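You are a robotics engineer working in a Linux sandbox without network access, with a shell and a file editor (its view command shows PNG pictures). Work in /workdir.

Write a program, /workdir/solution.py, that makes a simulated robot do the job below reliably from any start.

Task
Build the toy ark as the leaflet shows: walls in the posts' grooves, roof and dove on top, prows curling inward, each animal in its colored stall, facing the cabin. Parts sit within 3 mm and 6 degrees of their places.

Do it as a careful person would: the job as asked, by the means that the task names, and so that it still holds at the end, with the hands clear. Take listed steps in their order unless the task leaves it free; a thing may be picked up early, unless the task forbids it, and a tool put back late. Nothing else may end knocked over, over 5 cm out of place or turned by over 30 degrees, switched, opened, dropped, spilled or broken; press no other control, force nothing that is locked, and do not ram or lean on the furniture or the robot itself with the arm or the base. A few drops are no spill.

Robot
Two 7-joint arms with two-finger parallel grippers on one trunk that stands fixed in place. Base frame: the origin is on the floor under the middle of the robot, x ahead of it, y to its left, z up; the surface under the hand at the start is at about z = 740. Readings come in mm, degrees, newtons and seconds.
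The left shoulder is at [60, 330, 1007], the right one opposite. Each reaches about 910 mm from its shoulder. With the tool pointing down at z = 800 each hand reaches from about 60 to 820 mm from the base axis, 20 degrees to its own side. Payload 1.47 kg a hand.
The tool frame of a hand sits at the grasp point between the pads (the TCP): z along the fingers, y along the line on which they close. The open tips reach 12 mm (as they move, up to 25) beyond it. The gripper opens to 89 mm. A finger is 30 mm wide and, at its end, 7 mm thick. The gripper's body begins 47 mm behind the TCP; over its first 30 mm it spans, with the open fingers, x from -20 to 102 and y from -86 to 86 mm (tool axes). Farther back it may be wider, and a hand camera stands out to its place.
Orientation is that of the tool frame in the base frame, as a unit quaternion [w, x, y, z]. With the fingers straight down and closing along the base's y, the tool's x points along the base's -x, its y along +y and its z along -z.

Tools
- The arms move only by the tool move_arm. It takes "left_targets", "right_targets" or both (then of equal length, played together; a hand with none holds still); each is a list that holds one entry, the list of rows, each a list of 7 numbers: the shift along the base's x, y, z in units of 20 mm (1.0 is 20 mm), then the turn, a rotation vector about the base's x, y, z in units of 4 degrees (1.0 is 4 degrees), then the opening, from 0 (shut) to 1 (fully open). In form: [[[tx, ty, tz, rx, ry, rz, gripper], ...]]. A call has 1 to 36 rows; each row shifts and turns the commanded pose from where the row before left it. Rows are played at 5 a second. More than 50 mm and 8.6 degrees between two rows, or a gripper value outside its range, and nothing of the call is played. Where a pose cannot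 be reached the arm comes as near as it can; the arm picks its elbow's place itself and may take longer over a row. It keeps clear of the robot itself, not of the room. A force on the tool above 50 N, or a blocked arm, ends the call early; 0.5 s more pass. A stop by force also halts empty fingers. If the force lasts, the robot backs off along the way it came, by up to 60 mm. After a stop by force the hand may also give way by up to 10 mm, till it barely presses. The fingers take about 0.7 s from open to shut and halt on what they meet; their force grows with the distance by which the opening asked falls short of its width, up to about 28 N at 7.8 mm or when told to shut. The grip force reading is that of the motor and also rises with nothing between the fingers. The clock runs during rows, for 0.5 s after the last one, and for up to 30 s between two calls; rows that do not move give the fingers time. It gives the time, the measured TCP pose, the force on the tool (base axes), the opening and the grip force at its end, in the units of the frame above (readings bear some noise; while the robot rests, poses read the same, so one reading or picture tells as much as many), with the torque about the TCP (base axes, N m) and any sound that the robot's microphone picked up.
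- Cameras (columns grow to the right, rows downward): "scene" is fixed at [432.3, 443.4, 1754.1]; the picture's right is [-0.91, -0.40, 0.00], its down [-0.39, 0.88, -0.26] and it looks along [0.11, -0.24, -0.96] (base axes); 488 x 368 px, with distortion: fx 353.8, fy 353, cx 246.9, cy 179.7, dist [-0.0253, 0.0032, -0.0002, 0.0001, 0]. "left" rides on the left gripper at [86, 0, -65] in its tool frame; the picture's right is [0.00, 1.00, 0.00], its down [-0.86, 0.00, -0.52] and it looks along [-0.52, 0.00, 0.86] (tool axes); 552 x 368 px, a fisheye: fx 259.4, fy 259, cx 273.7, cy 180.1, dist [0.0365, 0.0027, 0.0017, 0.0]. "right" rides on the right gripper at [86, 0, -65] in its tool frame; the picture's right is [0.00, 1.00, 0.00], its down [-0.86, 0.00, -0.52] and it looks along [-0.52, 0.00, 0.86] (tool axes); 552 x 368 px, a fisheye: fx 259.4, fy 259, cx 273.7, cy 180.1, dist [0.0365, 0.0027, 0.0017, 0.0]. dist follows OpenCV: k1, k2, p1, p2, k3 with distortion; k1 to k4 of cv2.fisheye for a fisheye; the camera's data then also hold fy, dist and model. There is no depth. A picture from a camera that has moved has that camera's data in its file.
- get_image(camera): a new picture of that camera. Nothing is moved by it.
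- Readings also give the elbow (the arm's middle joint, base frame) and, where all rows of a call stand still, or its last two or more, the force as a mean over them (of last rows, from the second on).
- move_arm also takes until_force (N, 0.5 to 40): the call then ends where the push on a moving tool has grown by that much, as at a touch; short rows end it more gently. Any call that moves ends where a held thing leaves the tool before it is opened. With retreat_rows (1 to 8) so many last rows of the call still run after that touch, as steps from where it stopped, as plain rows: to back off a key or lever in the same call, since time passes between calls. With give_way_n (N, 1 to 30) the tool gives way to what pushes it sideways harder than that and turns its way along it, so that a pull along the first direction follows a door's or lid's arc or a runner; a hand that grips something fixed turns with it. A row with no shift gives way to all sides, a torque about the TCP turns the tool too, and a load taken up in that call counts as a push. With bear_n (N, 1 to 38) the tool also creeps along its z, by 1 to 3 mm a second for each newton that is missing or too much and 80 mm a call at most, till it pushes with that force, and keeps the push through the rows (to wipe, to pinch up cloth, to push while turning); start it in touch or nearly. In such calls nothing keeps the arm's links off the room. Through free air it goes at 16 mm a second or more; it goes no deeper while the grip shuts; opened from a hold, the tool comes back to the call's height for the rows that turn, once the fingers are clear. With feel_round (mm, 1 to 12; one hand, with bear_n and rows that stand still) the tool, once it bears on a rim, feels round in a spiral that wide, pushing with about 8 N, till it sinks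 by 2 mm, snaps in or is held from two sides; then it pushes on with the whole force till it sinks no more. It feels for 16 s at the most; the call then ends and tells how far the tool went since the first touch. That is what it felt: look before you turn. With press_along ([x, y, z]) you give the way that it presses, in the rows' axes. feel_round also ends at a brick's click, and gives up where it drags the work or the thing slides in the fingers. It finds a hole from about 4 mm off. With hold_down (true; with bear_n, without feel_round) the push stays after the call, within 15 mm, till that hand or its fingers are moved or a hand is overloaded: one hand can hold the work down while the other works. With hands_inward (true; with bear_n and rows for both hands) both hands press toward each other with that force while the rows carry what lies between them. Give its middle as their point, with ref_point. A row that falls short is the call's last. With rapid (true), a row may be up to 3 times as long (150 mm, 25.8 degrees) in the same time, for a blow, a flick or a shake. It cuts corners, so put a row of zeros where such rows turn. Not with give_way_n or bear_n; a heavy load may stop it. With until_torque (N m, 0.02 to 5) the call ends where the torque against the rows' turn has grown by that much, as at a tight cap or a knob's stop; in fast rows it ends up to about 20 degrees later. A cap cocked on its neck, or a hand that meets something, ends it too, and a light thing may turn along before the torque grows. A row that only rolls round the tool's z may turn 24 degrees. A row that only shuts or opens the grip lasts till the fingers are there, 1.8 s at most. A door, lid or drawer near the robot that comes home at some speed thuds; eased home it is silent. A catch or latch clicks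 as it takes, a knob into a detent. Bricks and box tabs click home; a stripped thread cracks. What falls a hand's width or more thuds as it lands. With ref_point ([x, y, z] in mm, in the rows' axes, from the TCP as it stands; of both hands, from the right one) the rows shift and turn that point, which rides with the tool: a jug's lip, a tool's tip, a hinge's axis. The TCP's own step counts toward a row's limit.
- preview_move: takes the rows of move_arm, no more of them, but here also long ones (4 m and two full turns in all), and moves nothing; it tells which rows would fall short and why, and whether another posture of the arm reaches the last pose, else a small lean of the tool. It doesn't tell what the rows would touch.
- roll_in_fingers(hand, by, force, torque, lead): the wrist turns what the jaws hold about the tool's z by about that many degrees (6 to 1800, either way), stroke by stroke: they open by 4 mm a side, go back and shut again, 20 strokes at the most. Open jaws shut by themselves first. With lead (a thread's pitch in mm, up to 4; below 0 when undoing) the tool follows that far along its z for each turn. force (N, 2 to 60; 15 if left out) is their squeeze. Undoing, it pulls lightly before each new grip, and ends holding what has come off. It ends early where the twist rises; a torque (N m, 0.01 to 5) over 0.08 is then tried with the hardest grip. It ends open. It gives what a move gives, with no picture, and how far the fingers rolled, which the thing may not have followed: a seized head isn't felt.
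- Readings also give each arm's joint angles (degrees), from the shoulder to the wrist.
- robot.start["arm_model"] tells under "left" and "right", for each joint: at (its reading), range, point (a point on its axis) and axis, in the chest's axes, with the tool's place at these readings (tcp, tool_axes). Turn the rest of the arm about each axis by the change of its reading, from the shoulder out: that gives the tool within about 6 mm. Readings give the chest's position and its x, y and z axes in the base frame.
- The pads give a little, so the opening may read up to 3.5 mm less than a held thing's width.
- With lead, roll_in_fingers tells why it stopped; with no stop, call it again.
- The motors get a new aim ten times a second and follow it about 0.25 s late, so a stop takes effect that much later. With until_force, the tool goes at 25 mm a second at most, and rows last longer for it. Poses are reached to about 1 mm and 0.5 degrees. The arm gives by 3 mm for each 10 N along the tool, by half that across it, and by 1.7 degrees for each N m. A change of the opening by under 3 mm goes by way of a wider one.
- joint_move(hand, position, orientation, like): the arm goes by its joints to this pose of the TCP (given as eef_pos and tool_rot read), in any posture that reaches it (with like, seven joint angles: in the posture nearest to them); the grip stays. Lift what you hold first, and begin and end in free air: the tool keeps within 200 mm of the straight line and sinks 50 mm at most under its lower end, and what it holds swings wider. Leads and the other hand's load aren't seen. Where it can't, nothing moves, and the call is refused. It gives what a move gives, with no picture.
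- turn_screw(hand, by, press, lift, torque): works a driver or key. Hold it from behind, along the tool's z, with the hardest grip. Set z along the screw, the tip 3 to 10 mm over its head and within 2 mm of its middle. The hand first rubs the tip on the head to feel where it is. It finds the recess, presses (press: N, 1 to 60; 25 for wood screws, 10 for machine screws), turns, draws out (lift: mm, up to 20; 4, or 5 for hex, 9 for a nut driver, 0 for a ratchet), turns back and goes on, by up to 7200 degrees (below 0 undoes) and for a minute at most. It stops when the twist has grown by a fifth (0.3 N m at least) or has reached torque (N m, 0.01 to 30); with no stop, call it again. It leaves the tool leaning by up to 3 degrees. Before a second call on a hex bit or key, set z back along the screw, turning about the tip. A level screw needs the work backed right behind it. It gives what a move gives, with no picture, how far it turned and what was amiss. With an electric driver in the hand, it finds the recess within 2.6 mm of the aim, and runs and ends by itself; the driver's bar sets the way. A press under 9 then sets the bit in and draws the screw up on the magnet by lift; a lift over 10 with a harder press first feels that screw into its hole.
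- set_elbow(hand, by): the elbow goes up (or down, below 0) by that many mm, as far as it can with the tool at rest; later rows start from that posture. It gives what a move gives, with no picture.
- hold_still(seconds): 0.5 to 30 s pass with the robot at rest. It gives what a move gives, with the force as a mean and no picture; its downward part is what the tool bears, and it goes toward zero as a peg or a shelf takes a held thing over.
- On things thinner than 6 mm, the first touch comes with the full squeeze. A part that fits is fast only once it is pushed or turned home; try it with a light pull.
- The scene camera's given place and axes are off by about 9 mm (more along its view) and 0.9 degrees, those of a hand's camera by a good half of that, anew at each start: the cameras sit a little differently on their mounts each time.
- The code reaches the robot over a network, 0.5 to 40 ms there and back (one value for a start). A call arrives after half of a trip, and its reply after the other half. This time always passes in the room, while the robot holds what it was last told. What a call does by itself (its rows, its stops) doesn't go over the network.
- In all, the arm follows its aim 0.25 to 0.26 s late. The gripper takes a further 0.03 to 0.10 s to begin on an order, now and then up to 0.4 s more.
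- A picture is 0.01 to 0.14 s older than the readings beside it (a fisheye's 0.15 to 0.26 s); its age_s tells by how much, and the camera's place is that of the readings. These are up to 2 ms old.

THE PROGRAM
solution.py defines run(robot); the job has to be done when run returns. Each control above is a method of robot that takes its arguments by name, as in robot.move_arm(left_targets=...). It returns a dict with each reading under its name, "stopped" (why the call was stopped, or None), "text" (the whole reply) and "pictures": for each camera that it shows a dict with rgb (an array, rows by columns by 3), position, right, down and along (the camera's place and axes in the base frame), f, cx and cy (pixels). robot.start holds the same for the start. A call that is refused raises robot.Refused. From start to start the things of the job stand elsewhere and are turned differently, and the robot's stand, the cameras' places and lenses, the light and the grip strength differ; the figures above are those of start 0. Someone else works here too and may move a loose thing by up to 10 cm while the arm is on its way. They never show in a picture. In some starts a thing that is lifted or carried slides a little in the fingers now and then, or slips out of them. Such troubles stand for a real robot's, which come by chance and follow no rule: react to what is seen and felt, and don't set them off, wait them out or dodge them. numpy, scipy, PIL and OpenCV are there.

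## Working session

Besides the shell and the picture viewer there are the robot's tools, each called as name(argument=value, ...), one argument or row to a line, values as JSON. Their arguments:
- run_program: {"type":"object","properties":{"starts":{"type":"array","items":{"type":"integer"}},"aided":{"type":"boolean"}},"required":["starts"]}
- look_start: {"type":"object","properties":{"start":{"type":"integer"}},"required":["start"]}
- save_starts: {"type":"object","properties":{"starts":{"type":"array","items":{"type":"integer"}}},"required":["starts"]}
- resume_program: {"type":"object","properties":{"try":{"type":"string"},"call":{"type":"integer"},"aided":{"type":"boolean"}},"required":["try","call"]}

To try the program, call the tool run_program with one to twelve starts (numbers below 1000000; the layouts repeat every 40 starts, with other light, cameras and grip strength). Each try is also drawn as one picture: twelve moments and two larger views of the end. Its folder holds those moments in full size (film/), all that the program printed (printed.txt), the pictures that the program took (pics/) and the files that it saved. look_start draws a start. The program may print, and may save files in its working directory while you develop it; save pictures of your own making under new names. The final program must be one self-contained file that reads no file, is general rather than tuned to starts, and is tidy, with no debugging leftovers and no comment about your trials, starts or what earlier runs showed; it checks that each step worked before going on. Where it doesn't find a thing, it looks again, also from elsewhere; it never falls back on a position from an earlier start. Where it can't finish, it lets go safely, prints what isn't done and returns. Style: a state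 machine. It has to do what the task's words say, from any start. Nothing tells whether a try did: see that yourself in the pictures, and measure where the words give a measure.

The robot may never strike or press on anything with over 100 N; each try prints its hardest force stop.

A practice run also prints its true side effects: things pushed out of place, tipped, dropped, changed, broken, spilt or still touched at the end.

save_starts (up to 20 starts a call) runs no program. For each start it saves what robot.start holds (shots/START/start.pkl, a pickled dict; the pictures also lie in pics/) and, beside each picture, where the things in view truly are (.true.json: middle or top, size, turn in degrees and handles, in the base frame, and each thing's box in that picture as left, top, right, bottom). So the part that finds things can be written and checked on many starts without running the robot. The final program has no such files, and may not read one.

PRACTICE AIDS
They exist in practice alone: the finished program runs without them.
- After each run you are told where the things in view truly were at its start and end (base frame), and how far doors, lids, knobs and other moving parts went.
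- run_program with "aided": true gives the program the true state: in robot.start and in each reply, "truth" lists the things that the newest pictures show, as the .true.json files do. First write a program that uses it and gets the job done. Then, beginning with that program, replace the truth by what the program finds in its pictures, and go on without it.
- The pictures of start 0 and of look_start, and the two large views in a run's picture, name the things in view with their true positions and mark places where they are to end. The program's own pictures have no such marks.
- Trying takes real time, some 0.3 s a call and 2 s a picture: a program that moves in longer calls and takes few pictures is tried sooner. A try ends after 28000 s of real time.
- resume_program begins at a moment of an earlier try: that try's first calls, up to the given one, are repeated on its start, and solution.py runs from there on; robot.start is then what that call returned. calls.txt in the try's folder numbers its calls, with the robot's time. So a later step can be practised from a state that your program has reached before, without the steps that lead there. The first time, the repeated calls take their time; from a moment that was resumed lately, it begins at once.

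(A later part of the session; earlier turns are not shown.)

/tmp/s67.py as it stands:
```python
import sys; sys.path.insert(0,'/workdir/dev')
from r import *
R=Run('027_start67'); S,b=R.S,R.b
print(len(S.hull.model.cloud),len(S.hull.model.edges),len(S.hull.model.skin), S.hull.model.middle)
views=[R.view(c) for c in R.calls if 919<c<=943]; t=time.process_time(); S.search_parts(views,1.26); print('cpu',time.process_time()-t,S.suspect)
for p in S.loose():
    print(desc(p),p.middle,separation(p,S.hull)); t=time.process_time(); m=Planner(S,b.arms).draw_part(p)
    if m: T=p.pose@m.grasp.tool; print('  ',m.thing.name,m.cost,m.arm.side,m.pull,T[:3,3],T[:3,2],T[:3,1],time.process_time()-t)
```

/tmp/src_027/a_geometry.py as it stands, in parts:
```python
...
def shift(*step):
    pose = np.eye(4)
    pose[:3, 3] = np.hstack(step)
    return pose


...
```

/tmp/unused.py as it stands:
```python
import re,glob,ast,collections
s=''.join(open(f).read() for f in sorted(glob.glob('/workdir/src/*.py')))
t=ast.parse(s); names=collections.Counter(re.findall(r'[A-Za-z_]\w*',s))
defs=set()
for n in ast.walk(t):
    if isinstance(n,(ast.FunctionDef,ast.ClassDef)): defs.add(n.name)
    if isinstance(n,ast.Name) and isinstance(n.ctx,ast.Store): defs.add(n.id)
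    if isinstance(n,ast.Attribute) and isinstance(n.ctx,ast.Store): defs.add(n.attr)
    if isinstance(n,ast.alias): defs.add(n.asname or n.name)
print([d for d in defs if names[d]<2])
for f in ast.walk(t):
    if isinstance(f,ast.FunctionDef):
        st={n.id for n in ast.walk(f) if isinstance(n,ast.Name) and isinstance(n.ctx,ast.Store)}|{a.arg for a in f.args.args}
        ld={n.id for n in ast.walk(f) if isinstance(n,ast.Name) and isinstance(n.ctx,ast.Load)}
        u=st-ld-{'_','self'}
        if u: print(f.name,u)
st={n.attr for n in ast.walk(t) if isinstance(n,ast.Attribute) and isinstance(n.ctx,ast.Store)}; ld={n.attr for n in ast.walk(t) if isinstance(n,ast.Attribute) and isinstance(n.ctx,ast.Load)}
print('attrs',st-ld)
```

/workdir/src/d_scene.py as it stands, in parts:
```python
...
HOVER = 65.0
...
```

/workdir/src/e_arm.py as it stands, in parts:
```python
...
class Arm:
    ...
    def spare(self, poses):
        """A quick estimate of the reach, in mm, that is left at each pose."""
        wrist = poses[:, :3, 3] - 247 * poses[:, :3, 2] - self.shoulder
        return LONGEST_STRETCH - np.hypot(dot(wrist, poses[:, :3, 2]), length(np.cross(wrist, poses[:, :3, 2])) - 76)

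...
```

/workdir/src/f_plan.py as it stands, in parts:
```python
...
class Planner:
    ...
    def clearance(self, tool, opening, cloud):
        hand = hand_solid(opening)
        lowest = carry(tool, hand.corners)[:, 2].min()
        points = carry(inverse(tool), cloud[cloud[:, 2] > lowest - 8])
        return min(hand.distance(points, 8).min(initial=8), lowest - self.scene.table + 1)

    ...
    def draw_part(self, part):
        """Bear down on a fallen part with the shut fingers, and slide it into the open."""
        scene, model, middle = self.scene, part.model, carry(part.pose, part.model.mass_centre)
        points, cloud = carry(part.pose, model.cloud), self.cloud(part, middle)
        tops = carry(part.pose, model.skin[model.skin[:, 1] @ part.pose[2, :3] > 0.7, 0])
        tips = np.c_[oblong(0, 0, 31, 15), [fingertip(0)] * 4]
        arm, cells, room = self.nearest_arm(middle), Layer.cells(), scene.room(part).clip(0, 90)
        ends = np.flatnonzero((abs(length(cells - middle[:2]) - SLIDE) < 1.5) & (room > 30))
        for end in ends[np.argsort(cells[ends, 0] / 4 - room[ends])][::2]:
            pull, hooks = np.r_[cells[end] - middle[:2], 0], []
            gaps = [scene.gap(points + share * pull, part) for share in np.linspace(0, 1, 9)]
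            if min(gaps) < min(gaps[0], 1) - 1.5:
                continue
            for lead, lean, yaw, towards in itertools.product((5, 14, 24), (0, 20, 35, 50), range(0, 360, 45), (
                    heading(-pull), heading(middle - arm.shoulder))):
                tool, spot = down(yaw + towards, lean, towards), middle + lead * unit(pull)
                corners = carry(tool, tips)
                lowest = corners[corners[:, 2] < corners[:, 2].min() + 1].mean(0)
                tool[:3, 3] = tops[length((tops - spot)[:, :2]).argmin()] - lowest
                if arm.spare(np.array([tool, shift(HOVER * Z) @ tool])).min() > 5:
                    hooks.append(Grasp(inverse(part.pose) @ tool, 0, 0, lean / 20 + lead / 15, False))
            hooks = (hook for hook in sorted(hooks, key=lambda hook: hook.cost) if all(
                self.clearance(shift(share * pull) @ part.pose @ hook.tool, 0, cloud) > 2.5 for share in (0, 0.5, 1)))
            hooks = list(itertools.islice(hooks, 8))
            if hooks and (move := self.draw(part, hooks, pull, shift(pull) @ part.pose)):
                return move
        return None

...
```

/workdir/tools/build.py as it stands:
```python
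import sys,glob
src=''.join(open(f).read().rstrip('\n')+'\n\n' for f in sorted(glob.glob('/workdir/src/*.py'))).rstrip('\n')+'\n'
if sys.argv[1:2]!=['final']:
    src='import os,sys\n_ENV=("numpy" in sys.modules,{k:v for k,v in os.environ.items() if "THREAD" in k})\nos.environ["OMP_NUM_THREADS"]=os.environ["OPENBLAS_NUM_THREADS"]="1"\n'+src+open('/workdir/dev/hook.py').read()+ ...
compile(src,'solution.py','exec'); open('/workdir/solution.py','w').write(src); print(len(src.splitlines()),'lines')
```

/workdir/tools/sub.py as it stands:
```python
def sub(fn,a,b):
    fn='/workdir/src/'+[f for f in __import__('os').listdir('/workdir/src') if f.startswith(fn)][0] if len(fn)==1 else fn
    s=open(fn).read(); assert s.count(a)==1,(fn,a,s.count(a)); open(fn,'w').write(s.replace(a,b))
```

View /workdir/view/a.png

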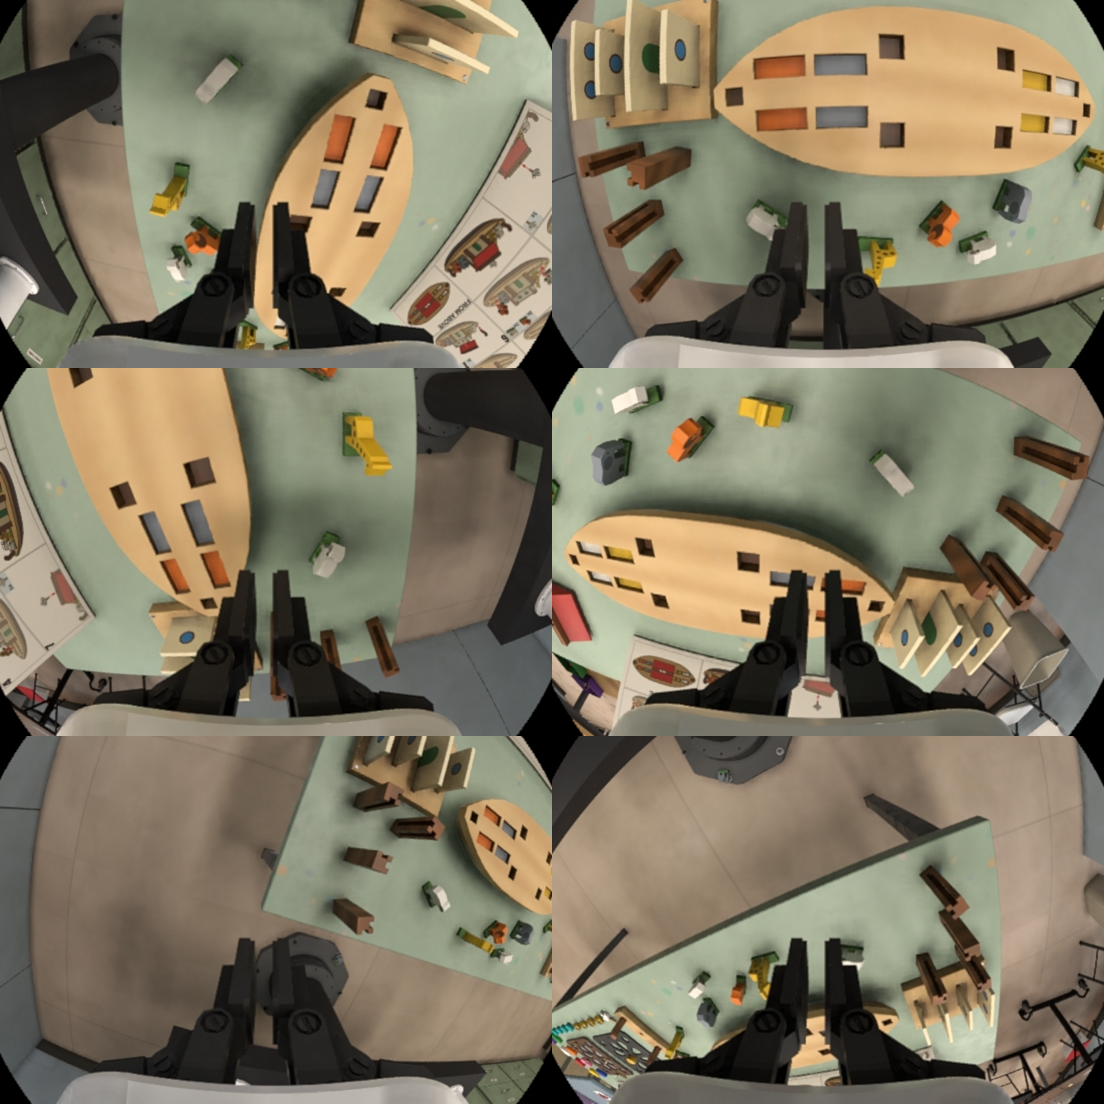

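```bash
cd /workdir && python - <<'EOF'
exec(open('tools/sub.py').read())
sub('f','''                if arm.spare(np.array([tool, shift(HOVER * Z) @ tool])).min() > 5:
''','''                if arm.spare(np.array([tool, shift(HOVER * Z) @ tool])).min() > 5 and \\
                        self.clearance(shift(6 * Z) @ tool, 0, points) > 1:
''')
EOF
time python /tmp/s67.py; cat src/a_geometry.py src/b_models.py
```

```text
3528 442 700 [ 0.  0. 27.]
cpu 17.454492086 None
prow [ 729.05 -202.55  746.66] yaw -173.7 up [-0.98 -0.11  0.15] [ 694.74 -206.33  748.16] 0.44378741145604733
   prow 3.35 right [-59.08 -38.6    0.  ] [ 671.37 -214.29  790.2 ] [ 0.56  0.11 -0.82] [-0.19  0.98 -0.  ] 1.9756158050000003
dove [620.94  39.42 745.74] yaw 157.5 up [-0.38 -0.92 -0.  ] [612.09  16.03 745.74] 0.03752138477096519
   dove 1.9333333333333333 left [-70.68  -6.54   0.  ] [595.04  10.52 777.23] [ 0.34  0.03 -0.94] [-0.94 -0.09 -0.34] 2.659685071000002
"""Builds the toy ark: posts, walls, animals, prows, roof and dove.

Every part has a solid model, which is found in the hand cameras' pictures by its paint and fitted to its edges.
A planner picks an arm and a grasp that suit both the part's place and its seat; it sets a part down in between, or
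draws the hull nearer, where no single move will do. Parts go in by touch. The state machine at the end of the file
(Builder) checks each step by sight, grip width, force or depth, and takes a part up again if it is not in its seat.

Lengths are in mm and angles in degrees; a pose is a 4 x 4 matrix, in the base frame unless said otherwise.
"""
import itertools
from collections import Counter
from functools import cached_property, lru_cache
from typing import NamedTuple

import cv2
import numpy as np
from scipy.spatial import ConvexHull, cKDTree
from scipy.spatial.transform import Rotation

X, Y, Z = np.eye(3)


# ------------------------------------------------------------------ poses and solids

def shift(*step):
    pose = np.eye(4)
    pose[:3, 3] = np.hstack(step)
    return pose


def turn(axis, degrees=1.0):
    pose = np.eye(4)
    pose[:3, :3] = cv2.Rodrigues(np.radians(degrees) * np.asarray(axis, float))[0]
    return pose


def flat(x, y, z, yaw):
    return shift(x, y, z) @ turn(Z, yaw)


def inverse(pose):
    return np.linalg.inv(pose)


def carry(pose, points):
    return np.asarray(points, float) @ pose[:3, :3].T + pose[:3, 3]


def heading(direction):
    return np.degrees(np.arctan2(direction[1], direction[0]))


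def twist(start, end):
    """Rotation vector, in degrees and base axes, from one pose to another."""
    return Rotation.from_matrix(end[:3, :3] @ start[:3, :3].T).as_rotvec(degrees=True)


def dot(first, second):
    return np.einsum("...i,...i", first, second)


def length(vectors):
    return np.sqrt(dot(vectors, vectors))


def unit(vectors):
    return vectors / (length(vectors)[..., None] + 1e-12)


def oblong(x, y, long, wide):
    return [(x + a * long / 2, y + b * wide / 2) for a, b in ((-1, -1), (1, -1), (1, 1), (-1, 1))]


def circle(x, y, radius, corners=12):
    angles = np.arange(corners) * 2 * np.pi / corners
    return np.c_[x + radius * np.cos(angles), y + radius * np.sin(angles)]


class Prism:
    """A polygon, with holes if any, drawn out along one axis and painted in one colour."""

    def __init__(self, paint, axis, low, high, outline, holes=()):
        self.paint, self.low, self.high = paint, low, high
        self.axes = {"x": np.array([Y, Z, X]), "y": np.array([X, Z, Y]), "z": np.eye(3)}[axis]
        loops = []
        for index, loop in enumerate([outline, *holes]):
            loop = np.array(loop, float)
            anticlockwise = cv2.contourArea(loop.astype("f4"), oriented=True) > 0
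            loops.append(loop if anticlockwise == (index == 0) else loop[::-1])
        self.corners = np.vstack(loops)
        self.sides = np.vstack([np.roll(loop, -1, 0) - loop for loop in loops])
        self.before = np.vstack([loop - np.roll(loop, 1, 0) for loop in loops])
        self.normals = unit(self.sides)[:, ::-1] * [1, -1]
        self.shares = self.sides / dot(self.sides, self.sides)[:, None]
        self.bounds = np.array([[*self.corners.min(0), low], [*self.corners.max(0), high]])
        self.is_box = len(self.corners) == 4 and not self.sides.prod(1).any()

    def covers(self, points):
        across, up = points[:, 0] - self.corners[:, :1], points[:, 1] - self.corners[:, 1:]
        run, rise = self.sides.T[..., None]
        return np.logical_xor.reduce(((up < 0) != (up < rise)) & ((across * rise < up * run) == (rise > 0)))

    def distance(self, points):
        """Signed distance of points from the surface, below zero inside."""
        points = points @ self.axes.T
        offset = points[:, None, :2] - self.corners
        along = np.clip(dot(offset, self.shares), 0, 1)
        rim = length(offset - along[..., None] * self.sides).min(1) * np.where(self.covers(points), -1, 1)
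        cap = np.maximum(self.low - points[:, 2], points[:, 2] - self.high)
        return np.hypot(np.maximum(rim, 0), np.maximum(cap, 0)) + np.minimum(np.maximum(rim, cap), 0)

    def range(self, eye, rays):
        """How far each ray goes before it meets the prism."""
        found, eye, rays = np.full(len(rays), np.inf), self.axes @ eye, self.axes @ rays.T + 1e-9
        first, second = (self.bounds - eye)[..., None] / rays
        enter, leave = np.minimum(first, second).max(0), np.maximum(first, second).min(0)
        near = np.flatnonzero((enter <= leave) & (leave > 0))
        if self.is_box or not len(near):
            found[near] = enter[near]
            return found
        rays, offset = rays[:, near], eye[:2] - self.corners
        height = dot(offset, self.normals)
        front = height > 0
        reach = -height[front, None] / (self.normals[front] @ rays[:2])
        along = dot(offset, self.shares)[front, None] + reach * (self.shares[front] @ rays[:2])
        level = eye[2] + reach * rays[2]
        met = (reach > 0) & (along >= 0) & (along <= 1) & (level >= self.low) & (level <= self.high)
        found[near] = np.where(met, reach, np.inf).min(0, initial=np.inf)
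        if not self.low <= eye[2] <= self.high:
            reach = (min(max(eye[2], self.low), self.high) - eye[2]) / rays[2]
            met = (reach > 0) & self.covers(eye + (reach * rays).T)
            found[near[met]] = reach[met]
        return found

    def edges(self, step):
        """Rows of point, direction and the normals of both faces, along all outward edges."""
        def spread(size):
            count = max(1, int(size / step + 0.43))
            return (np.arange(count) + 0.5) / count

        rows = []
        for corner, side, before, normal in zip(self.corners, self.sides, self.before, self.normals):
            for part, (level, cap) in itertools.product(spread(length(side)), ((self.low, -Z), (self.high, Z))):
                rows.append([[*corner + part * side, level], [*unit(side), 0], [*normal, 0], cap])
            if unit(before) @ normal > 0.55:
                for part in spread(self.high - self.low):
                    level = self.low + part * (self.high - self.low)
                    rows.append([[*corner, level], Z, [*normal, 0], [*unit(before)[::-1] * [1, -1], 0]])
        return np.array(rows) @ self.axes

    def skin(self, step):
        """Rows of point and normal, spread over all faces."""
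        def spread(low, high):
            count = max(1, round((high - low) / step))
            return low + (np.arange(count) + 0.5) * (high - low) / count

        grid = np.array(list(itertools.product(spread(*self.bounds[:, 0]), spread(*self.bounds[:, 1]))))
        rows = [[[*point, level], cap] for point in grid[self.covers(grid)]
                for level, cap in ((self.low, -Z), (self.high, Z))]
        for corner, side, normal in zip(self.corners, self.sides, self.normals):
            rows += [[[*corner + along * unit(side), level], [*normal, 0]]
                     for along in spread(0, length(side)) for level in spread(self.low, self.high)]
        return np.array(rows) @ self.axes


def block(paint, x, y, z):
    return Prism(paint, "z", *z, oblong(np.mean(x), np.mean(y), x[1] - x[0], y[1] - y[0]))


class Solid:
    """Prisms that move as one."""

    def __init__(self, prisms):
        self.prisms = prisms
        self.corners = np.vstack([np.c_[prism.corners, np.full(len(prism.corners), level)] @ prism.axes
                                  for prism in prisms for level in (prism.low, prism.high)])
        self.bounds = np.array([self.corners.min(0), self.corners.max(0)])
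        self.middle = self.bounds.mean(0)
        self.radius = length(self.bounds[1] - self.middle)

    def distance(self, points, limit=1e3):
        """Signed distance of points from the solid, no greater than the limit."""
        found = np.full(len(points), float(limit))
        for prism in self.prisms:
            low, high = prism.bounds @ prism.axes
            near = ((points > low - limit) & (points < high + limit)).all(1)
            if near.any():
                found[near] = np.minimum(found[near], prism.distance(points[near]))
        return found

    def cast(self, pose, eye, rays):
        """How far rays from the eye go before they meet the solid at this pose."""
        ranges, offset = np.full(len(rays), np.inf), carry(pose, self.middle) - eye
        near = np.flatnonzero(offset @ offset - (rays @ offset) ** 2 < self.radius ** 2)
        if len(near):
            eye, rays = (eye - pose[:3, 3]) @ pose[:3, :3], rays[near] @ pose[:3, :3]
            ranges[near] = np.min([prism.range(eye, rays) for prism in self.prisms], 0)
        return ranges


class Model(Solid):
    """A solid with the sample points by which it is recognised, measured and avoided."""

    def __init__(self, name, prisms, step, turns=(180,)):
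        super().__init__(prisms)
        self.name, self.turns = name, turns
        edges = np.vstack([prism.edges(step) for prism in prisms])
        outside = [self.distance(edges[:, 0] + 0.02 * (a * edges[:, 2] + b * edges[:, 3]), 1) > 0
                   for a, b in ((5, 5), (1, -1), (-1, 1))]
        self.edges = edges[np.all(outside, 0)]
        skins = [prism.skin(1.6 * step) for prism in prisms]
        paints = np.concatenate([[prism.paint] * len(skin) for prism, skin in zip(prisms, skins)])
        skin = np.vstack(skins)
        bare = self.distance(skin[:, 0] + 0.02 * skin[:, 1], 1) > 0
        self.skin, self.skin_paints = skin[bare], paints[bare]
        self.cloud = np.vstack([self.edges[:, 0], self.skin[:, 0]])
        self.paint = np.bincount(self.skin_paints).argmax()

    @cached_property
    def probes(self):
        """A few skin samples with their paints, and weights by which small patches of paint count too."""
        chosen, weights = [], []
        for paint in np.unique(self.skin_paints):
            index = np.flatnonzero(self.skin_paints == paint)
            share = np.sqrt(len(index) / len(self.skin))
            index = np.random.default_rng(0).permutation(index)[:int(8 + 110 * share ** 2)]
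            chosen += list(index)
            weights += [share / len(index)] * len(index)
        return self.skin[chosen], self.skin_paints[chosen], np.array(weights)

    @cached_property
    def mass_centre(self):
        grid = np.stack(np.meshgrid(*(np.linspace(*ends, 21)[1::2] for ends in self.bounds.T)), -1).reshape(-1, 3)
        return grid[self.distance(grid, 1) < 0].mean(0)

    @cached_property
    def rests(self):
        """The poses in which it can stay on a level surface, its middle above the origin; upright first."""
        planes, downs = ConvexHull(self.corners).equations, [-Z]
        for plane in planes[np.argsort(-planes @ [*self.mass_centre, 1])]:
            foot = self.mass_centre - plane[:3] * (plane @ [*self.mass_centre, 1])
            steady = (planes @ [*foot, 1]).max() < 0.01 and plane[2] < 0.99
            if steady and max(plane[:3] @ down for down in downs) < 0.98:
                downs.append(plane[:3])
        rests = []
        for down in downs:
            axis = np.cross(down, -Z) if abs(down[2]) < 0.9999 else Y
            rest = turn(unit(axis), np.degrees(np.arccos(-down[2])))
            rests.append(shift(-carry(rest, self.middle)[:2], -carry(rest, self.corners)[:, 2].min()) @ rest)
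        return rests

    def tipping(self, rest):
        """By how many degrees it can lean from that rest before it falls over."""
        corners, centre = carry(rest, self.corners), carry(rest, self.mass_centre)
        sides = ConvexHull(corners[corners[:, 2] < 0.5, :2], qhull_options="QJ").equations
        return np.degrees(np.arctan2(-(sides @ [*centre[:2], 1]).max(), centre[2]))


# ------------------------------------------------------------------ the toy

TABLE, WOOD, BROWN, CREAM, RED, ORANGE, YELLOW, GREY, WHITE, GREEN, BLUE, BLACK = range(12)

DECK, CABIN, RIDGE = 54.0, 72.0, 50.0
STALL_DEPTH, POST_DEPTH, PROW_DEPTH, PLUG_DEPTH, PEG_DEPTH = 6.5, 14.0, 14.0, 8.0, 14.0
POST_SOCKETS = [(55, 36, 0), (-55, 36, 90), (-55, -36, 180), (55, -36, -90)]
STALLS = {"elephant": (96, GREY), "giraffe": (-96, YELLOW), "lion": (144, ORANGE), "sheep": (-144, WHITE)}
STALL_ROW, PROW_END = 21.0, 182.0
RACK_SLOTS = [(-57, 62), (-19, 100), (19, 62), (57, 100)]
HOLDER_SLOTS = [(-58, 16), (0, 9.5), (58, 16)]
SLOT_FLOOR, SLOT_DEPTH = 6.0, 14.0


def decal(paint, thickness, outline):
    return Prism(paint, "y", -thickness / 2 - 0.05, thickness / 2 + 0.05, outline)


def hull_model(beam=(72, 71.5, 70.2, 68, 64.6, 58.9, 51, 40.1, 25.8, 7.7), stall=(41.2, 17.2), socket=(21, 15)):
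    half = np.c_[[0, 30, 60, 80, 100, 120, 140, 160, 180, 200], beam]
    half = np.vstack([half[:0:-1] * [-1, 1], half])
    outline = np.vstack([half, half[::-1] * [1, -1]])
    floors = [(paint, STALL_DEPTH, oblong(x, y, *stall))
              for x, paint in STALLS.values() for y in (-STALL_ROW, STALL_ROW)]
    floors += [(BROWN, POST_DEPTH, oblong(x, y, socket[0], socket[0])) for x, y, _ in POST_SOCKETS]
    floors += [(BROWN, PROW_DEPTH, oblong(x, 0, socket[1], socket[1])) for x in (-PROW_END, PROW_END)]
    flare = (0, 8, (0.83, 0.68)), (8, 20, (0.9, 0.83)), (20, 38, (0.96, 0.94))
    prisms = [Prism(WOOD, "z", low, high, outline * scale) for low, high, scale in flare]
    prisms += [Prism(WOOD, "z", 38, DECK, outline, [hole for _, _, hole in floors])]
    prisms += [Prism(paint, "z", 38, DECK - depth, hole) for paint, depth, hole in floors]
    model = Model("hull", prisms, 5)
    model.edges = model.edges[model.edges[:, 0, 2] > DECK - STALL_DEPTH - 0.1]
    upward = model.skin[:, 1, 2] > 0.5
    model.skin, model.skin_paints = model.skin[upward], model.skin_paints[upward]
    return model


def post_model(groove=7.2, depth=5, foot=14):
    g, d = groove / 2, depth - 10
    notched = [(10, 10), (-10, 10), (-10, g), (d, g), (d, -g), (-10, -g), (-10, -10),
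               (-g, -10), (-g, d), (g, d), (g, -10), (10, -10)]
    return Model("post", [block(BROWN, (-10, 10), (-10, 10), (0, foot)), Prism(BROWN, "z", foot, 86, notched)], 3,
                 (30, -30))


def wall_model(name, long, paint, pictures):
    prisms = [block(CREAM, (-long / 2, long / 2), (-3, 3), (0, 71))]
    return Model(name, prisms + [decal(paint, 6, outline) for outline in pictures], 4, ())


def animal_model(name, outline, spots=()):
    prisms = [block(GREEN, (-20, 20), (-8, 8), (0, 8)), Prism(STALLS[name][1], "y", -7, 7, outline)]
    return Model(name, prisms + [decal(BROWN, 14, spot) for spot in spots], 2.5)


def roof_model(ridge=138, long=138, eave=(52, 10, 13), shoulder=35, plug=(44, 31), hole=8.5):
    wide, under, over = eave
    section = [(-wide, under), (wide, under), (wide, over), (8, shoulder), (-8, shoulder), (-wide, over)]
    return Model("roof", [Prism(RED, "x", -long / 2, long / 2, section),
                          Prism(BROWN, "z", shoulder, 50, oblong(0, 0, ridge, 16), [oblong(0, 0, hole, hole)]),
                          block(WOOD, (-plug[0], plug[0]), (-plug[1], plug[1]), (0, under))], 4, ())


def stand_model(name, long, wide, slots, boards=()):
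    plate = Prism(WOOD, "z", 0, SLOT_FLOOR + SLOT_DEPTH, oblong(0, 0, long, wide), [oblong(*slot) for slot in slots])
    return Model(name, [plate] + [Prism(CREAM, "z", SLOT_FLOOR, 77, oblong(*board)) for board in boards], 5)


def leaflet_model():
    """The leaning sheet; the bare table before it is part of what it is known by."""
    model = Model("leaflet", [Prism(WHITE, "y", -208, 208, [(0, 0), (4, 0), (142, 268), (138, 268)])], 8)
    sheet = model.skin[(model.skin[:, 1, 0] < 0) & (model.skin[:, 0, 2] < 70)]
    apron = np.array([[(x, y, 0), Z] for x in (-8, -20) for y in range(-200, 201, 20)] +
                     [[(x, y, 0), Z] for x in (2, 10, 18) for y in (-235, -220, 220, 235)])
    model.skin, model.skin_paints = np.vstack([sheet, apron]), np.repeat([WHITE, TABLE], [len(sheet), len(apron)])
    return model


GIRAFFE = [(-17, 8), (-11.5, 8), (-10.2, 27), (0, 27), (2, 8), (7.2, 8), (8, 36), (13, 65), (21, 63.5), (22, 67.5),
           (14.5, 74), (13.5, 80), (11, 80), (10.3, 74), (7.3, 72), (-1.3, 43), (-14.5, 39), (-17.5, 35)]
LION = [(-19, 8), (-13.4, 8), (-12, 17.5), (1, 17.5), (1.5, 8), (8.4, 8), (9, 20), (14.2, 23), (16, 27), (21, 29),
        (21.3, 33.5), (18.3, 38), (14.2, 43), (5.7, 44.5), (0, 40), (-1.5, 33), (-17.2, 32), (-19.7, 27)]
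ELEPHANT = [(-19.7, 8), (-11, 8), (-10.5, 18), (-3, 18), (-2.5, 8), (6.3, 8), (6.5, 28), (12, 30), (14.7, 27),
            (16.7, 14), (20.7, 14.5), (22, 30), (20, 42.5), (13, 48), (-1, 45), (-12, 45.5), (-18, 40), (-20.3, 32)]
SHEEP = [(-14, 8), (-9, 8), (-8.7, 16), (2.7, 16), (3, 8), (8, 8), (8.7, 18), (11.4, 24), (18.5, 24.5), (21.4, 29),
         (17.4, 36.5), (10.4, 38), (7, 35), (-3.6, 36.5), (-13.6, 34.5), (-18.7, 28.5), (-17, 20), (-14, 18)]
DOVE = [(-4, 22), (5, 22), (11, 27), (13, 33), (18, 35), (14, 36.5), (10, 40), (5, 38.5), (3, 35), (-1, 46),
        (-10, 50), (-8, 34.5), (-19.5, 35.5), (-16.5, 27.5)]
PROW = [(-7, 0), (7, 0), (7, 16), (8.3, 28), (13.6, 43.5), (14.4, 58), (9.6, 66.5), (1, 68.7), (-5.6, 64.5),
        (-6, 57), (0, 54.5), (1, 45), (-4.2, 29), (-7, 16)]
DOOR = [(-14, 1), (14, 1), *circle(0, 39, 14)[:7]]

MODELS = {model.name: model for model in (
    hull_model(), leaflet_model(), post_model(), roof_model(),
    wall_model("door wall", 98, GREEN, [DOOR]),
    wall_model("window wall", 98, BLUE, [circle(-20, 48, 9), circle(20, 48, 9)]),
    wall_model("end wall", 60, BLUE, [circle(0, 48, 9)]),
    animal_model("giraffe", GIRAFFE), animal_model("lion", LION, [circle(7.5, 32.5, 9)]),
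    animal_model("elephant", ELEPHANT), animal_model("sheep", SHEEP),
    Model("dove", [Prism(WHITE, "y", -6, 6, DOVE), Prism(BROWN, "z", 0, 22, circle(0, 0, 3.7))], 2.5),
    Model("prow", [Prism(BROWN, "y", -7, 7, PROW)], 2.5),
    stand_model("rack", 125, 143, [(0, y, long, 7.5) for y, long in RACK_SLOTS]),
    stand_model("full rack", 125, 143, [], [(0, y, long - 2, 6) for y, long in RACK_SLOTS]),
    stand_model("holder", 160, 40, [(x, 0, wide, wide) for x, wide in HOLDER_SLOTS]))}


# ------------------------------------------------------------------ the hand

FULL_OPENING = 89.0
NOMINAL_MOUNT = shift(86, 0, -65)
NOMINAL_MOUNT[:3, :3] = np.array([[0, 1, 0], [-0.8558, 0, -0.5174], [-0.5174, 0, 0.8558]]).T


def fingertip(width):
    """How far the fingertips stand beyond the TCP at this opening."""
    return float(np.interp(width, [0, 13, 27, 45, 67, 89], [24.4, 25.1, 25.1, 23.6, 19.6, 12.4]))


@lru_cache(None)
def hand_solid(width, with_camera=True):
    """Fingers, linkage, body and wrist in the tool frame."""
    pad, tip = width / 2, fingertip(width)
    elbow_y, elbow_z = np.interp(width, [13, 44, 89], [60, 73, 86]), np.interp(width, [13, 44, 89], [-37, -44, -60])
    prisms = [block(BLACK, (-28, 37), (-56, 56), (-100, -45)), block(BLACK, (-46, 46), (-56, 56), (-290, -100))]
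    link = np.array([(pad + 3, tip - 40), (pad + 18, tip - 40), (elbow_y, elbow_z),
                     (elbow_y, -85), (12, -85), (12, -47)])
    for side in (-1, 1):
        prisms += [block(BLACK, (-15.5, 15.5), sorted(side * np.array([pad, pad + 7.5])), (tip - 42, tip)),
                   block(BLACK, (-10, 10), sorted(side * np.array([pad + 7.5, pad + 13])), (tip - 42, tip - 9)),
                   Prism(BLACK, "x", -16, 16, link * [side, 1])]
    if with_camera:
        prisms += [block(BLACK, (-61, -28), (-22, 22), (-124, -80)), block(BLACK, (70, 116), (-23, 23), (-102, -53)),
                   block(BLACK, (36, 75), (-14, 14), (-130, -80))]
    return Solid(prisms)

real	0m24.198s
user	0m23.351s
sys	0m0.453s
```

```bash
cd /workdir && cat src/c_vision.py
```

```text
# ------------------------------------------------------------------ pictures

# Each paint beside the table's, in log colour: red against green, blue against both, the slant and the two
# spreads of its cloud, and its darkest and brightest shade.
PAINTS = np.array([
    (-0.005, 0.005, 0.0, 0.018, 0.028, -0.8, 0.3),
    (0.255, -0.32, -0.43, 0.02, 0.055, -0.9, 0.35),
    (0.40, -0.45, -0.5, 0.06, 0.14, -2.0, -0.2),
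    (0.168, -0.213, -0.46, 0.02, 0.07, -1.0, 0.45),
    (0.89, -0.41, -0.9, 0.08, 0.09, -1.3, -0.1),
    (0.66, -0.98, -0.32, 0.05, 0.18, -1.2, -0.05),
    (0.28, -1.14, -0.08, 0.04, 0.22, -1.2, 0.1),
    (0.026, 0.125, 0.0, 0.024, 0.035, -1.05, 0.15),
    (0.09, 0.015, 0.0, 0.022, 0.045, -0.6, 0.55),
    (-0.22, -0.305, 0.35, 0.06, 0.09, -1.9, -0.45),
    (-0.33, 0.5, -1.07, 0.05, 0.16, -1.2, -0.3)])
TINTS = np.array([(1, -1, 0), (-0.5, -0.5, 1), (1 / 3, 1 / 3, 1 / 3)], "f4")


class Camera:
    """A hand camera's mount, and how it renders the toy's paints."""

    def __init__(self):
        self.mount = NOMINAL_MOUNT
        self.evidence = self.burnt_out = None

    def learn_colours(self, samples):
        """From pixels that are mostly table, rate every colour for each paint: 1 is it, -1 is the table."""
        logs = np.log(samples + 8.0)
        tints = logs @ TINTS.T
        unclipped = tints[samples.max(1) <= max(248, np.percentile(samples.max(1), 5)), :2]
        tint = np.percentile(unclipped, [25, 60], axis=0).diagonal()
        for radius in (0.1, 0.05, 0.03):
            near = length(unclipped - tint) < radius
            tint = np.median(unclipped[near], 0) if near.any() else tint
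        table = np.linalg.solve(TINTS, [*tint, 0])
        table += np.median(logs[(length(tints[:, :2] - tint) < 0.06) | (samples.min(1) > 215), 2]) - table[2]
        colours = np.indices((64, 64, 64), "f4").reshape(3, -1).T * 4 + 1.5
        logs, clipped = (np.log(colours + 8) - table).astype("f4"), colours > 248
        grain = 1.6 / (colours.mean(1) + 8)
        likeness = []
        for red, blue, slant, narrow, wide, darkest, brightest in PAINTS.astype("f4"):
            paint = np.linalg.solve(TINTS, [red, blue, 0]).astype("f4")
            shade = (((logs - paint) * ~clipped).sum(1) + 0.01 * brightest) / ((~clipped).sum(1) + 0.01)
            a, b, shade = TINTS @ np.where(clipped, np.maximum(logs, paint + shade[:, None]), logs).T
            far = (a - red - slant * (b - blue)) ** 2 / (narrow ** 2 + grain ** 2)
            far += (b - blue) ** 2 / (wide ** 2 + grain ** 2) + ((shade - shade.clip(darkest, brightest)) / 0.12) ** 2
            likeness.append(1 / (1 + (far / 6) ** 2))
        self.evidence = np.array([like - likeness[TABLE] for like in likeness], "f2")
        self.evidence[TABLE] = likeness[TABLE] - np.max(likeness[1:], 0) * ~clipped.any(1)
        self.burnt_out = likeness[TABLE] * likeness[WHITE] * clipped.any(1)


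# How free a thing is, in mm along and in degrees about the base's axes.
ON_LEVEL, ADRIFT = (4, 4, 0.01, 0.01, 0.01, 6), (3, 3, 2, 5, 5, 5)
IN_SLOT, SEATED = (1, 1, 0.2, 2, 2, 1), (0.5, 0.5, 0.1, 0.3, 0.3, 0.5)


class Thing:
    """Its pose is None while it is missing; with an anchor (a hand, the hull, the roof) it rides along with that."""

    def __init__(self, name, pose=None, play=ON_LEVEL):
        self.name, self.model, self.offset, self.play = name, MODELS[name], pose, play
        self.anchor = self.job = self.last_seen = None
        self.moves = self.slides = 0

    @property
    def pose(self):
        if self.anchor is None:
            return self.offset
        return None if self.anchor.pose is None else self.anchor.pose @ self.offset

    @pose.setter
    def pose(self, pose):
        self.offset = inverse(self.anchor.pose) @ pose if self.anchor else pose

    def attach(self, anchor):
        pose, self.anchor = self.pose, anchor
        self.pose = pose

    def lose(self):
        self.last_seen = self.middle
        self.offset = self.anchor = self.job = None

    @property
    def middle(self):
        return carry(self.pose, self.model.middle)


class Body(NamedTuple):
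    """Something that only hides other things."""
    model: Solid
    pose: np.ndarray


class View:
    """A picture from a hand's fisheye camera, with the place that it was taken from."""

    def __init__(self, picture, tool, width, camera):
        self.rgb = np.ascontiguousarray(picture["rgb"], "u1")
        self.focal = np.array([picture["f"], picture["fy"]])
        self.centre = np.array([picture["cx"], picture["cy"]])
        self.lens = np.r_[picture["dist"][3::-1], 1]
        self.size = np.array(self.rgb.shape[1::-1])
        self.tool, self.hand, self.camera = tool, hand_solid(round(width), False), camera

    @property
    def pose(self):
        return self.tool @ self.camera.mount

    @property
    def eye(self):
        return self.pose[:3, 3]

    def project(self, points):
        pose = self.pose
        local = (points - pose[:3, 3]) @ pose[:3, :3]
        radius = np.hypot(local[..., 0], local[..., 1]) + 1e-9
        angle = np.arctan2(radius, local[..., 2])
        bent = angle * np.polyval(self.lens, angle * angle)
        return local[..., :2] * (bent / radius)[..., None] * self.focal + self.centre

    def inside(self, pixels):
        framed = np.abs(pixels - self.size / 2) < self.size / 2 - 4
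        return framed[..., 0] & framed[..., 1] & (length(pixels - self.centre) < 280)

    def shows(self, points, things, slack=1.0):
        """Which points lie in the picture with neither the hand nor one of the things before them."""
        seen, eye = self.inside(self.project(points)), self.eye
        rays, ranges = unit(points[seen] - eye), self.hand.cast(self.tool, eye, unit(points[seen] - eye))
        for thing in things:
            ranges = np.minimum(ranges, thing.model.cast(thing.pose, eye, rays))
        seen[seen] = ranges >= length(points[seen] - eye) - slack
        return seen

    @cached_property
    def codes(self):
        return (cv2.GaussianBlur(self.rgb, (3, 3), 0.5) // 4).astype("i4") @ np.array([4096, 64, 1], "i4")

    def code_at(self, pixels):
        column, row = np.moveaxis(np.clip(pixels + 0.5, 0, self.size - 1).astype(int), -1, 0)
        return self.codes[row, column]

    def evidence(self, pixels, paints):
        return self.camera.evidence[paints, self.code_at(pixels)].astype("f4")

    def agreement(self, pixels, paints):
        """As the evidence, but a burnt-out pixel, which may be table or a light paint, gives half the benefit."""
        codes = self.code_at(pixels)
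        return self.camera.evidence[paints, codes] + self.camera.burnt_out[codes] / 2

    def colours(self, pixels):
        pixels = pixels.astype("f4")
        return cv2.remap(self.rgb, pixels[..., 0], pixels[..., 1], cv2.INTER_CUBIC).astype("f4")


def scan_edges(view, thing, others, steps):
    """For each edge sample that ought to show: point, normal, pixels per mm, and the colours at steps across it."""
    model, pose, eye = thing.model, thing.pose, view.eye
    points = carry(pose, model.edges[:, 0])
    along, first, second = (model.edges[:, 1:] @ pose[:3, :3].T).transpose(1, 0, 2)
    rays = unit(points - eye)
    facing = np.minimum(dot(first, rays), dot(second, rays)) < -0.05
    index = np.flatnonzero(facing & (np.abs(dot(along, rays)) < 0.97))
    index = index[view.shows(points[index], [thing, *others], 0.6)]
    points, normals = points[index], unit(np.cross(along[index], rays[index]))
    pixels = view.project(points)
    across = view.project(points + normals) - pixels
    lines = pixels[:, None] + steps[:, None] * unit(across)[:, None]
    return points, normals, length(across), view.colours(lines) if len(index) else np.zeros((0, len(steps), 3))


def contrast(thing, views, others):
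    """How many more of the thing's edge samples lie on a step of colour than do not; those that coincide count once."""
    total = 0.0
    for view in views:
        points, _, _, profiles = scan_edges(view, thing, others, np.arange(-1.5, 2))
        pixels = view.project(points)
        crowds = (length(pixels[:, None] - pixels) < 2.5).sum(1)
        total += np.clip(length(profiles[:, 2:] - profiles[:, :-2]).max(1) / 12 - 1, -1, 1) @ (1 / crowds)
    return total


def slippage(part, view):
    """How far above or below its supposed pose a held part shows, if clearly so."""
    heights = np.arange(-16, 16.1, 0.5)
    scores = np.array([contrast(Thing(part.name, shift(height * Z) @ part.pose), [view], []) for height in heights])
    height = heights[np.argmax(scores - 8 * (np.abs(heights) > 1.5))]
    return height if abs(height) > 1.5 else 0.0


def match_edges(view, thing, others, span):
    """Look for the thing's edges within span pixels of where its pose puts them.

    Gives rows of point, normal, offset along the normal in mm and pixels per mm, and the number of edge
    samples that ought to show.
    """
    steps = np.arange(-span - 1.5, span + 1.6, 0.5)
    points, normals, scale, profile = scan_edges(view, thing, others, steps)
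    slope = length(profile[:, 2:] - profile[:, :-2])
    left, peak, right = slope[:, 1:-3], slope[:, 2:-2], slope[:, 3:-1]
    merit = np.minimum(peak, 40) * ((peak >= left) & (peak > right) & (peak > 5)) / (1 + (steps[3:-3] / span) ** 2)
    rows, best = np.arange(len(points)), merit.argmax(1)
    left, peak, right = left[rows, best], peak[rows, best], right[rows, best]
    offset = steps[3:-3][best] + 0.25 * (left - right) / (left - 2 * peak + right - 1e-6)
    found = merit[rows, best] > 0
    return np.c_[points, normals, offset / scale, scale][found], len(points)


def solve(jacobian, offsets, spread, drift, noise):
    """Robust linear least squares in pixels, with a prior of the given spread about zero drift."""
    step = np.zeros(len(spread))
    for softness in (3, 2, 1.4, 1, 1):
        weights = 1 / (1 + ((offsets - jacobian @ step) / (softness * noise)) ** 2) ** 2
        weighted = jacobian.T * weights / (2 * noise) ** 2
        information = weighted @ jacobian + np.diag(1 / spread ** 2)
        step = np.linalg.solve(information, weighted @ offsets - drift / spread ** 2)
    return step


def levers(matches, frame):
    """Pixels that each matched edge moves per mm along, and per degree about, the frame's axes."""
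    points, normals = matches[:, :3] - frame[:3, 3], matches[:, 3:6]
    return np.c_[normals @ frame[:3, :3], np.radians(np.cross(points, normals)) @ frame[:3, :3]] * matches[:, 7:]


def nudge(step):
    return shift(step[:3]) @ turn(step[3:])


FINE, COARSE = (4, 2.5, 1.5, 1.5), (10, 8, 6, 4, 2.5, 1.5, 1.5)


def refine(thing, views, others, spread, frame=None, spans=FINE):
    """Fit the thing's pose to its edges; spread says how free it is along and about the frame's axes.

    Gives the share of its edges that were found, and their number.
    """
    frame = shift(thing.pose[:3, 3]) if frame is None else frame
    spread, drift = np.array(spread, float), np.zeros(6)
    for span in spans:
        found = [match_edges(view, thing, others, span) for view in views]
        matches = np.vstack([rows for rows, _ in found])
        jacobian, offsets = levers(matches, frame), matches[:, 6] * matches[:, 7]
        step = solve(jacobian, offsets, spread, drift, 0.4 * span)
        thing.pose = frame @ nudge(step) @ inverse(frame) @ thing.pose
        drift += step
    expected = max(sum(count for _, count in found), 1)
    return (np.abs(offsets - jacobian @ step) < 0.7).sum() / expected, expected


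def calibrate(hull, views, spans):
    """Fit the hull's pose and the mounts of the hand cameras together to the deck; gives the share of edges found."""
    cameras = list({id(view.camera): view.camera for view in views}.values())
    spread = np.r_[20, 20, 3, 0.02, 0.02, 5, np.tile([8, 8, 12, 1, 1, 1], len(cameras))]
    drift = np.zeros(len(spread))
    for span in spans:
        frame, jacobians, offsets, expected = shift(hull.pose[:3, 3]), [], [], 0
        for view in views:
            matches, count = match_edges(view, hull, [], span)
            jacobian = np.zeros((len(matches), len(spread)))
            column = 6 + 6 * cameras.index(view.camera)
            jacobian[:, :6], jacobian[:, column:column + 6] = levers(matches, frame), -levers(matches, view.pose)
            jacobians.append(jacobian)
            offsets.append(matches[:, 6] * matches[:, 7])
            expected += count
        jacobian, offsets = np.vstack(jacobians), np.concatenate(offsets)
        step = solve(jacobian, offsets, spread, drift, 0.4 * span)
        hull.pose = frame @ nudge(step[:6]) @ inverse(frame) @ hull.pose
        for camera, change in zip(cameras, step[6:].reshape(-1, 6)):
            camera.mount = camera.mount @ nudge(change)
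        drift += step
    return (np.abs(offsets - jacobian @ step) < 0.7).sum() / max(expected, 1)


def support(model, poses, views):
    """For each pose, how far the pictures show the model's paints where it puts them (1) or bare table (-1)."""
    probes, paints, weights = model.probes
    points = probes[:, 0] @ poses[:, :3, :3].transpose(0, 2, 1) + poses[:, None, :3, 3]
    normals = probes[:, 1] @ poses[:, :3, :3].transpose(0, 2, 1)
    total, mass = np.zeros(len(poses)), np.full(len(poses), 1e-6)
    for view in views:
        pixels = view.project(points)
        weight = np.maximum(dot(normals, unit(view.eye - points)), 0) * weights * view.inside(pixels)
        total += (weight * view.agreement(pixels, paints)).sum(1)
        mass += weight.sum(1)
    return total / mass


def likeness(thing, views, others):
    """How far the views show the thing's paints on it and not around it, and the share of it that they show."""
    model, (probes, paints, weights) = thing.model, thing.model.probes
    points, normals = carry(thing.pose, probes[:, 0]), probes[:, 1] @ thing.pose[:3, :3].T
    halo = carry(thing.pose, model.edges[::3, 0] + 3 * unit(model.edges[::3, 2] + model.edges[::3, 3]))
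    total, mass, whole, spill = 0.0, 1e-6, 1e-6, [0.0]
    for view in views:
        weight = np.maximum(dot(normals, unit(view.eye - points)), 0) * weights
        seen = weight > 0
        seen[seen] = view.shows(points[seen], [thing, *others])
        total += weight[seen] @ view.agreement(view.project(points[seen]), paints[seen])
        mass, whole = mass + weight[seen].sum(), whole + weight.sum()
        bare = view.shows(halo, [thing, *others], -np.inf)
        spill.extend(view.evidence(view.project(halo[bare]), model.paint).clip(0))
    return total / mass - np.mean(spill), mass / whole


def moved(pose, pivot, steps):
    """The pose after each step of x, y and yaw about an upright through the pivot."""
    steps = np.array(steps, float)
    moves = np.tile(np.eye(4), (len(steps), 1, 1))
    moves[:, :3, :3] = Rotation.from_euler("z", steps[:, 2:], degrees=True).as_matrix()
    moves[:, :3, 3] = pivot - moves[:, :3, :3] @ pivot + steps * [1, 1, 0]
    return moves @ pose


def climb(model, pose, views, stride, swing, rounds=5):
    """Slide and turn a pose on its level towards the best support."""
    pattern = np.array(list(itertools.product((0, -1, 1), repeat=3))) * [stride, stride, swing]
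    for _ in range(rounds):
        poses = moved(pose, carry(pose, model.middle), pattern)
        scores = support(model, poses, views)
        pose, pattern = poses[scores.argmax()], pattern * 0.65
    return scores.max(), pose


def guesses(model, rests, seed, views):
    """Likely poses of the model resting about the seed, as pairs of support and pose, the best first."""
    stride, found = model.radius / 7, []
    for rest in rests:
        for quarter in range(0, 360, 90):
            steps = itertools.product((-stride, 0, stride), (-stride, 0, stride), range(quarter, quarter + 90, 15))
            poses = moved(shift(seed) @ rest, seed, list(steps))
            scores = support(model, poses, views)
            found.append((scores.max(), poses[scores.argmax()]))
    found.sort(key=lambda guess: -guess[0])
    found = [climb(model, pose, views, 0.6 * stride, 7) for score, pose in found[:2 + 2 * len(rests)]
             if score > max(found[0][0] - 0.2, 0.05)]
    found.sort(key=lambda guess: -guess[0])
    return [guess for guess in found[:1 + len(rests) // 2] if guess[0] > found[0][0] - 0.1]


def tumble(model, pose, views, spread, climbers=12):
    """Shake a pose, by the spread along and about the axes, towards the best support; gives pairs, the best first."""
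    random, poses, spread = np.random.default_rng(0), pose[None], np.array(spread, float)
    for count, size in [(1600, spread)] + [(40, np.minimum(spread, 30) * 0.7 ** power) for power in range(2, 8)]:
        tried, steps = np.repeat(poses, count, 0), random.normal(size=(len(poses) * count, 6)) * size
        steps[::count] = 0
        middles = tried[:, :3, :3] @ model.middle + tried[:, :3, 3] + steps[:, :3]
        tried[:, :3, :3] = Rotation.from_rotvec(steps[:, 3:], True).as_matrix() @ tried[:, :3, :3]
        tried[:, :3, 3] = middles - tried[:, :3, :3] @ model.middle
        scores = support(model, tried, views)
        best = np.argsort(-scores)[:climbers] if len(poses) == 1 else \
            scores.reshape(-1, count).argmax(1) + count * np.arange(climbers)
        poses = tried[best]
    return sorted(zip(scores[best], poses), key=lambda guess: -guess[0])


def distinct(model, found, count):
    """The first few of the rated poses that differ from one another."""
    kept = []
    for _, pose in found:
        if all(length(carry(pose - other, model.corners)).max() > 8 for other in kept):
            kept.append(pose)
    return kept[:count]


def best_fit(name, poses, views, others, spread):
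    """Fit each pose to the edges; gives the share of edges found for the best one, and that one."""
    trials = [Thing(name, pose, spread) for pose in poses]
    fits = [refine(trial, views, others, spread, shift(trial.middle)) for trial in trials]
    best = np.argmax([(share - 0.5) * count for share, count in fits])
    return fits[best][0], trials[best]


def fit_in_hand(part, views, width, square):
    """The pose of a held part in the tool frame, from views that are given in that frame."""
    loose = 0.01 if square else 1
    found = tumble(part.model, part.offset, views, (8, loose, 10, 6 * loose, 16, 6 * loose))
    hand, spread = Body(hand_solid(round(width)), np.eye(4)), (4, 0.4 + loose, 4, 0.2 + 4 * loose, 6, 0.2 + 4 * loose)
    share, best = best_fit(part.name, [part.offset, *distinct(part.model, found, 4)], views, [hand], spread)
    return best.pose if share > 0.45 else part.offset


def best_views(views, middle, radius, others, count):
    """The nearest views that show most of a ball about the middle."""
    points = middle + np.array([(0, 0, 0), (1, 0, 0), (-1, 0, 0), (0, 1, 0), (0, -1, 0), (0, 0, 0.5)]) * radius / 2
    rated = [(view.shows(points, others, radius / 2).mean(), view) for view in views]
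    rated = [(length(view.eye - middle) / seen ** 2, view) for seen, view in rated if seen > 0.45]
    return [view for _, view in sorted(rated, key=lambda pair: pair[0])[:count]]


class Layer:
    """A level grid over the work area, and where each picture shows its cells clear of all known things."""

    STEP, CORNER, SHAPE = 5.0, np.array([380.0, -560.0]), (128, 240)

    def __init__(self, views, height, known):
        cells = self.cells()
        self.points, self.seen = np.c_[cells, np.full(len(cells), height)], []
        for view in views:
            index = np.flatnonzero(length(self.points - view.eye) < 560)
            index = index[view.shows(self.points[index], known, -np.inf)]
            weights = (250 / length(self.points[index] - view.eye)) ** 2
            self.seen.append((view, index, view.project(self.points[index]), weights))

    @classmethod
    def cells(cls):
        return np.indices(cls.SHAPE).reshape(2, -1).T * cls.STEP + cls.CORNER

    def average(self, reading):
        total, mass = np.zeros(len(self.points)), np.full(len(self.points), 0.15)
        for view, index, pixels, weights in self.seen:
            total[index] += weights * reading(view, pixels)
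            mass[index] += weights
        return (total / mass).reshape(self.SHAPE)

    def evidence(self, paint):
        return self.average(lambda view, pixels: view.evidence(pixels, paint))

    def peaks(self, paint, size, allowed):
        """The allowed cells where the paint makes a blob of about this size, the clearest first."""
        evidence = self.evidence(paint).clip(-0.3)
        near, around = (cv2.GaussianBlur(evidence, (0, 0), size * share / self.STEP) for share in (0.2, 0.7))
        score = near - around.clip(0)
        index = np.flatnonzero((score >= cv2.dilate(score, np.ones((5, 5)))) & (score > 0.03) & allowed)
        return self.points[index[np.argsort(-score.flat[index])]]
```

```bash
cd /workdir && cp -r src /tmp/src_030 && python tools/build.py final && python /tmp/unused.py; awk 'length>120' solution.py; grep -n -E "pickle|open\(|truth|DEV" solution.py; md5sum solution.py; cp solution.py /tmp/final_030.py
```

```text
2000 lines
[]
attrs set()
a8bc1e1061a1a0e21bf113d2394bc23f  solution.py
```

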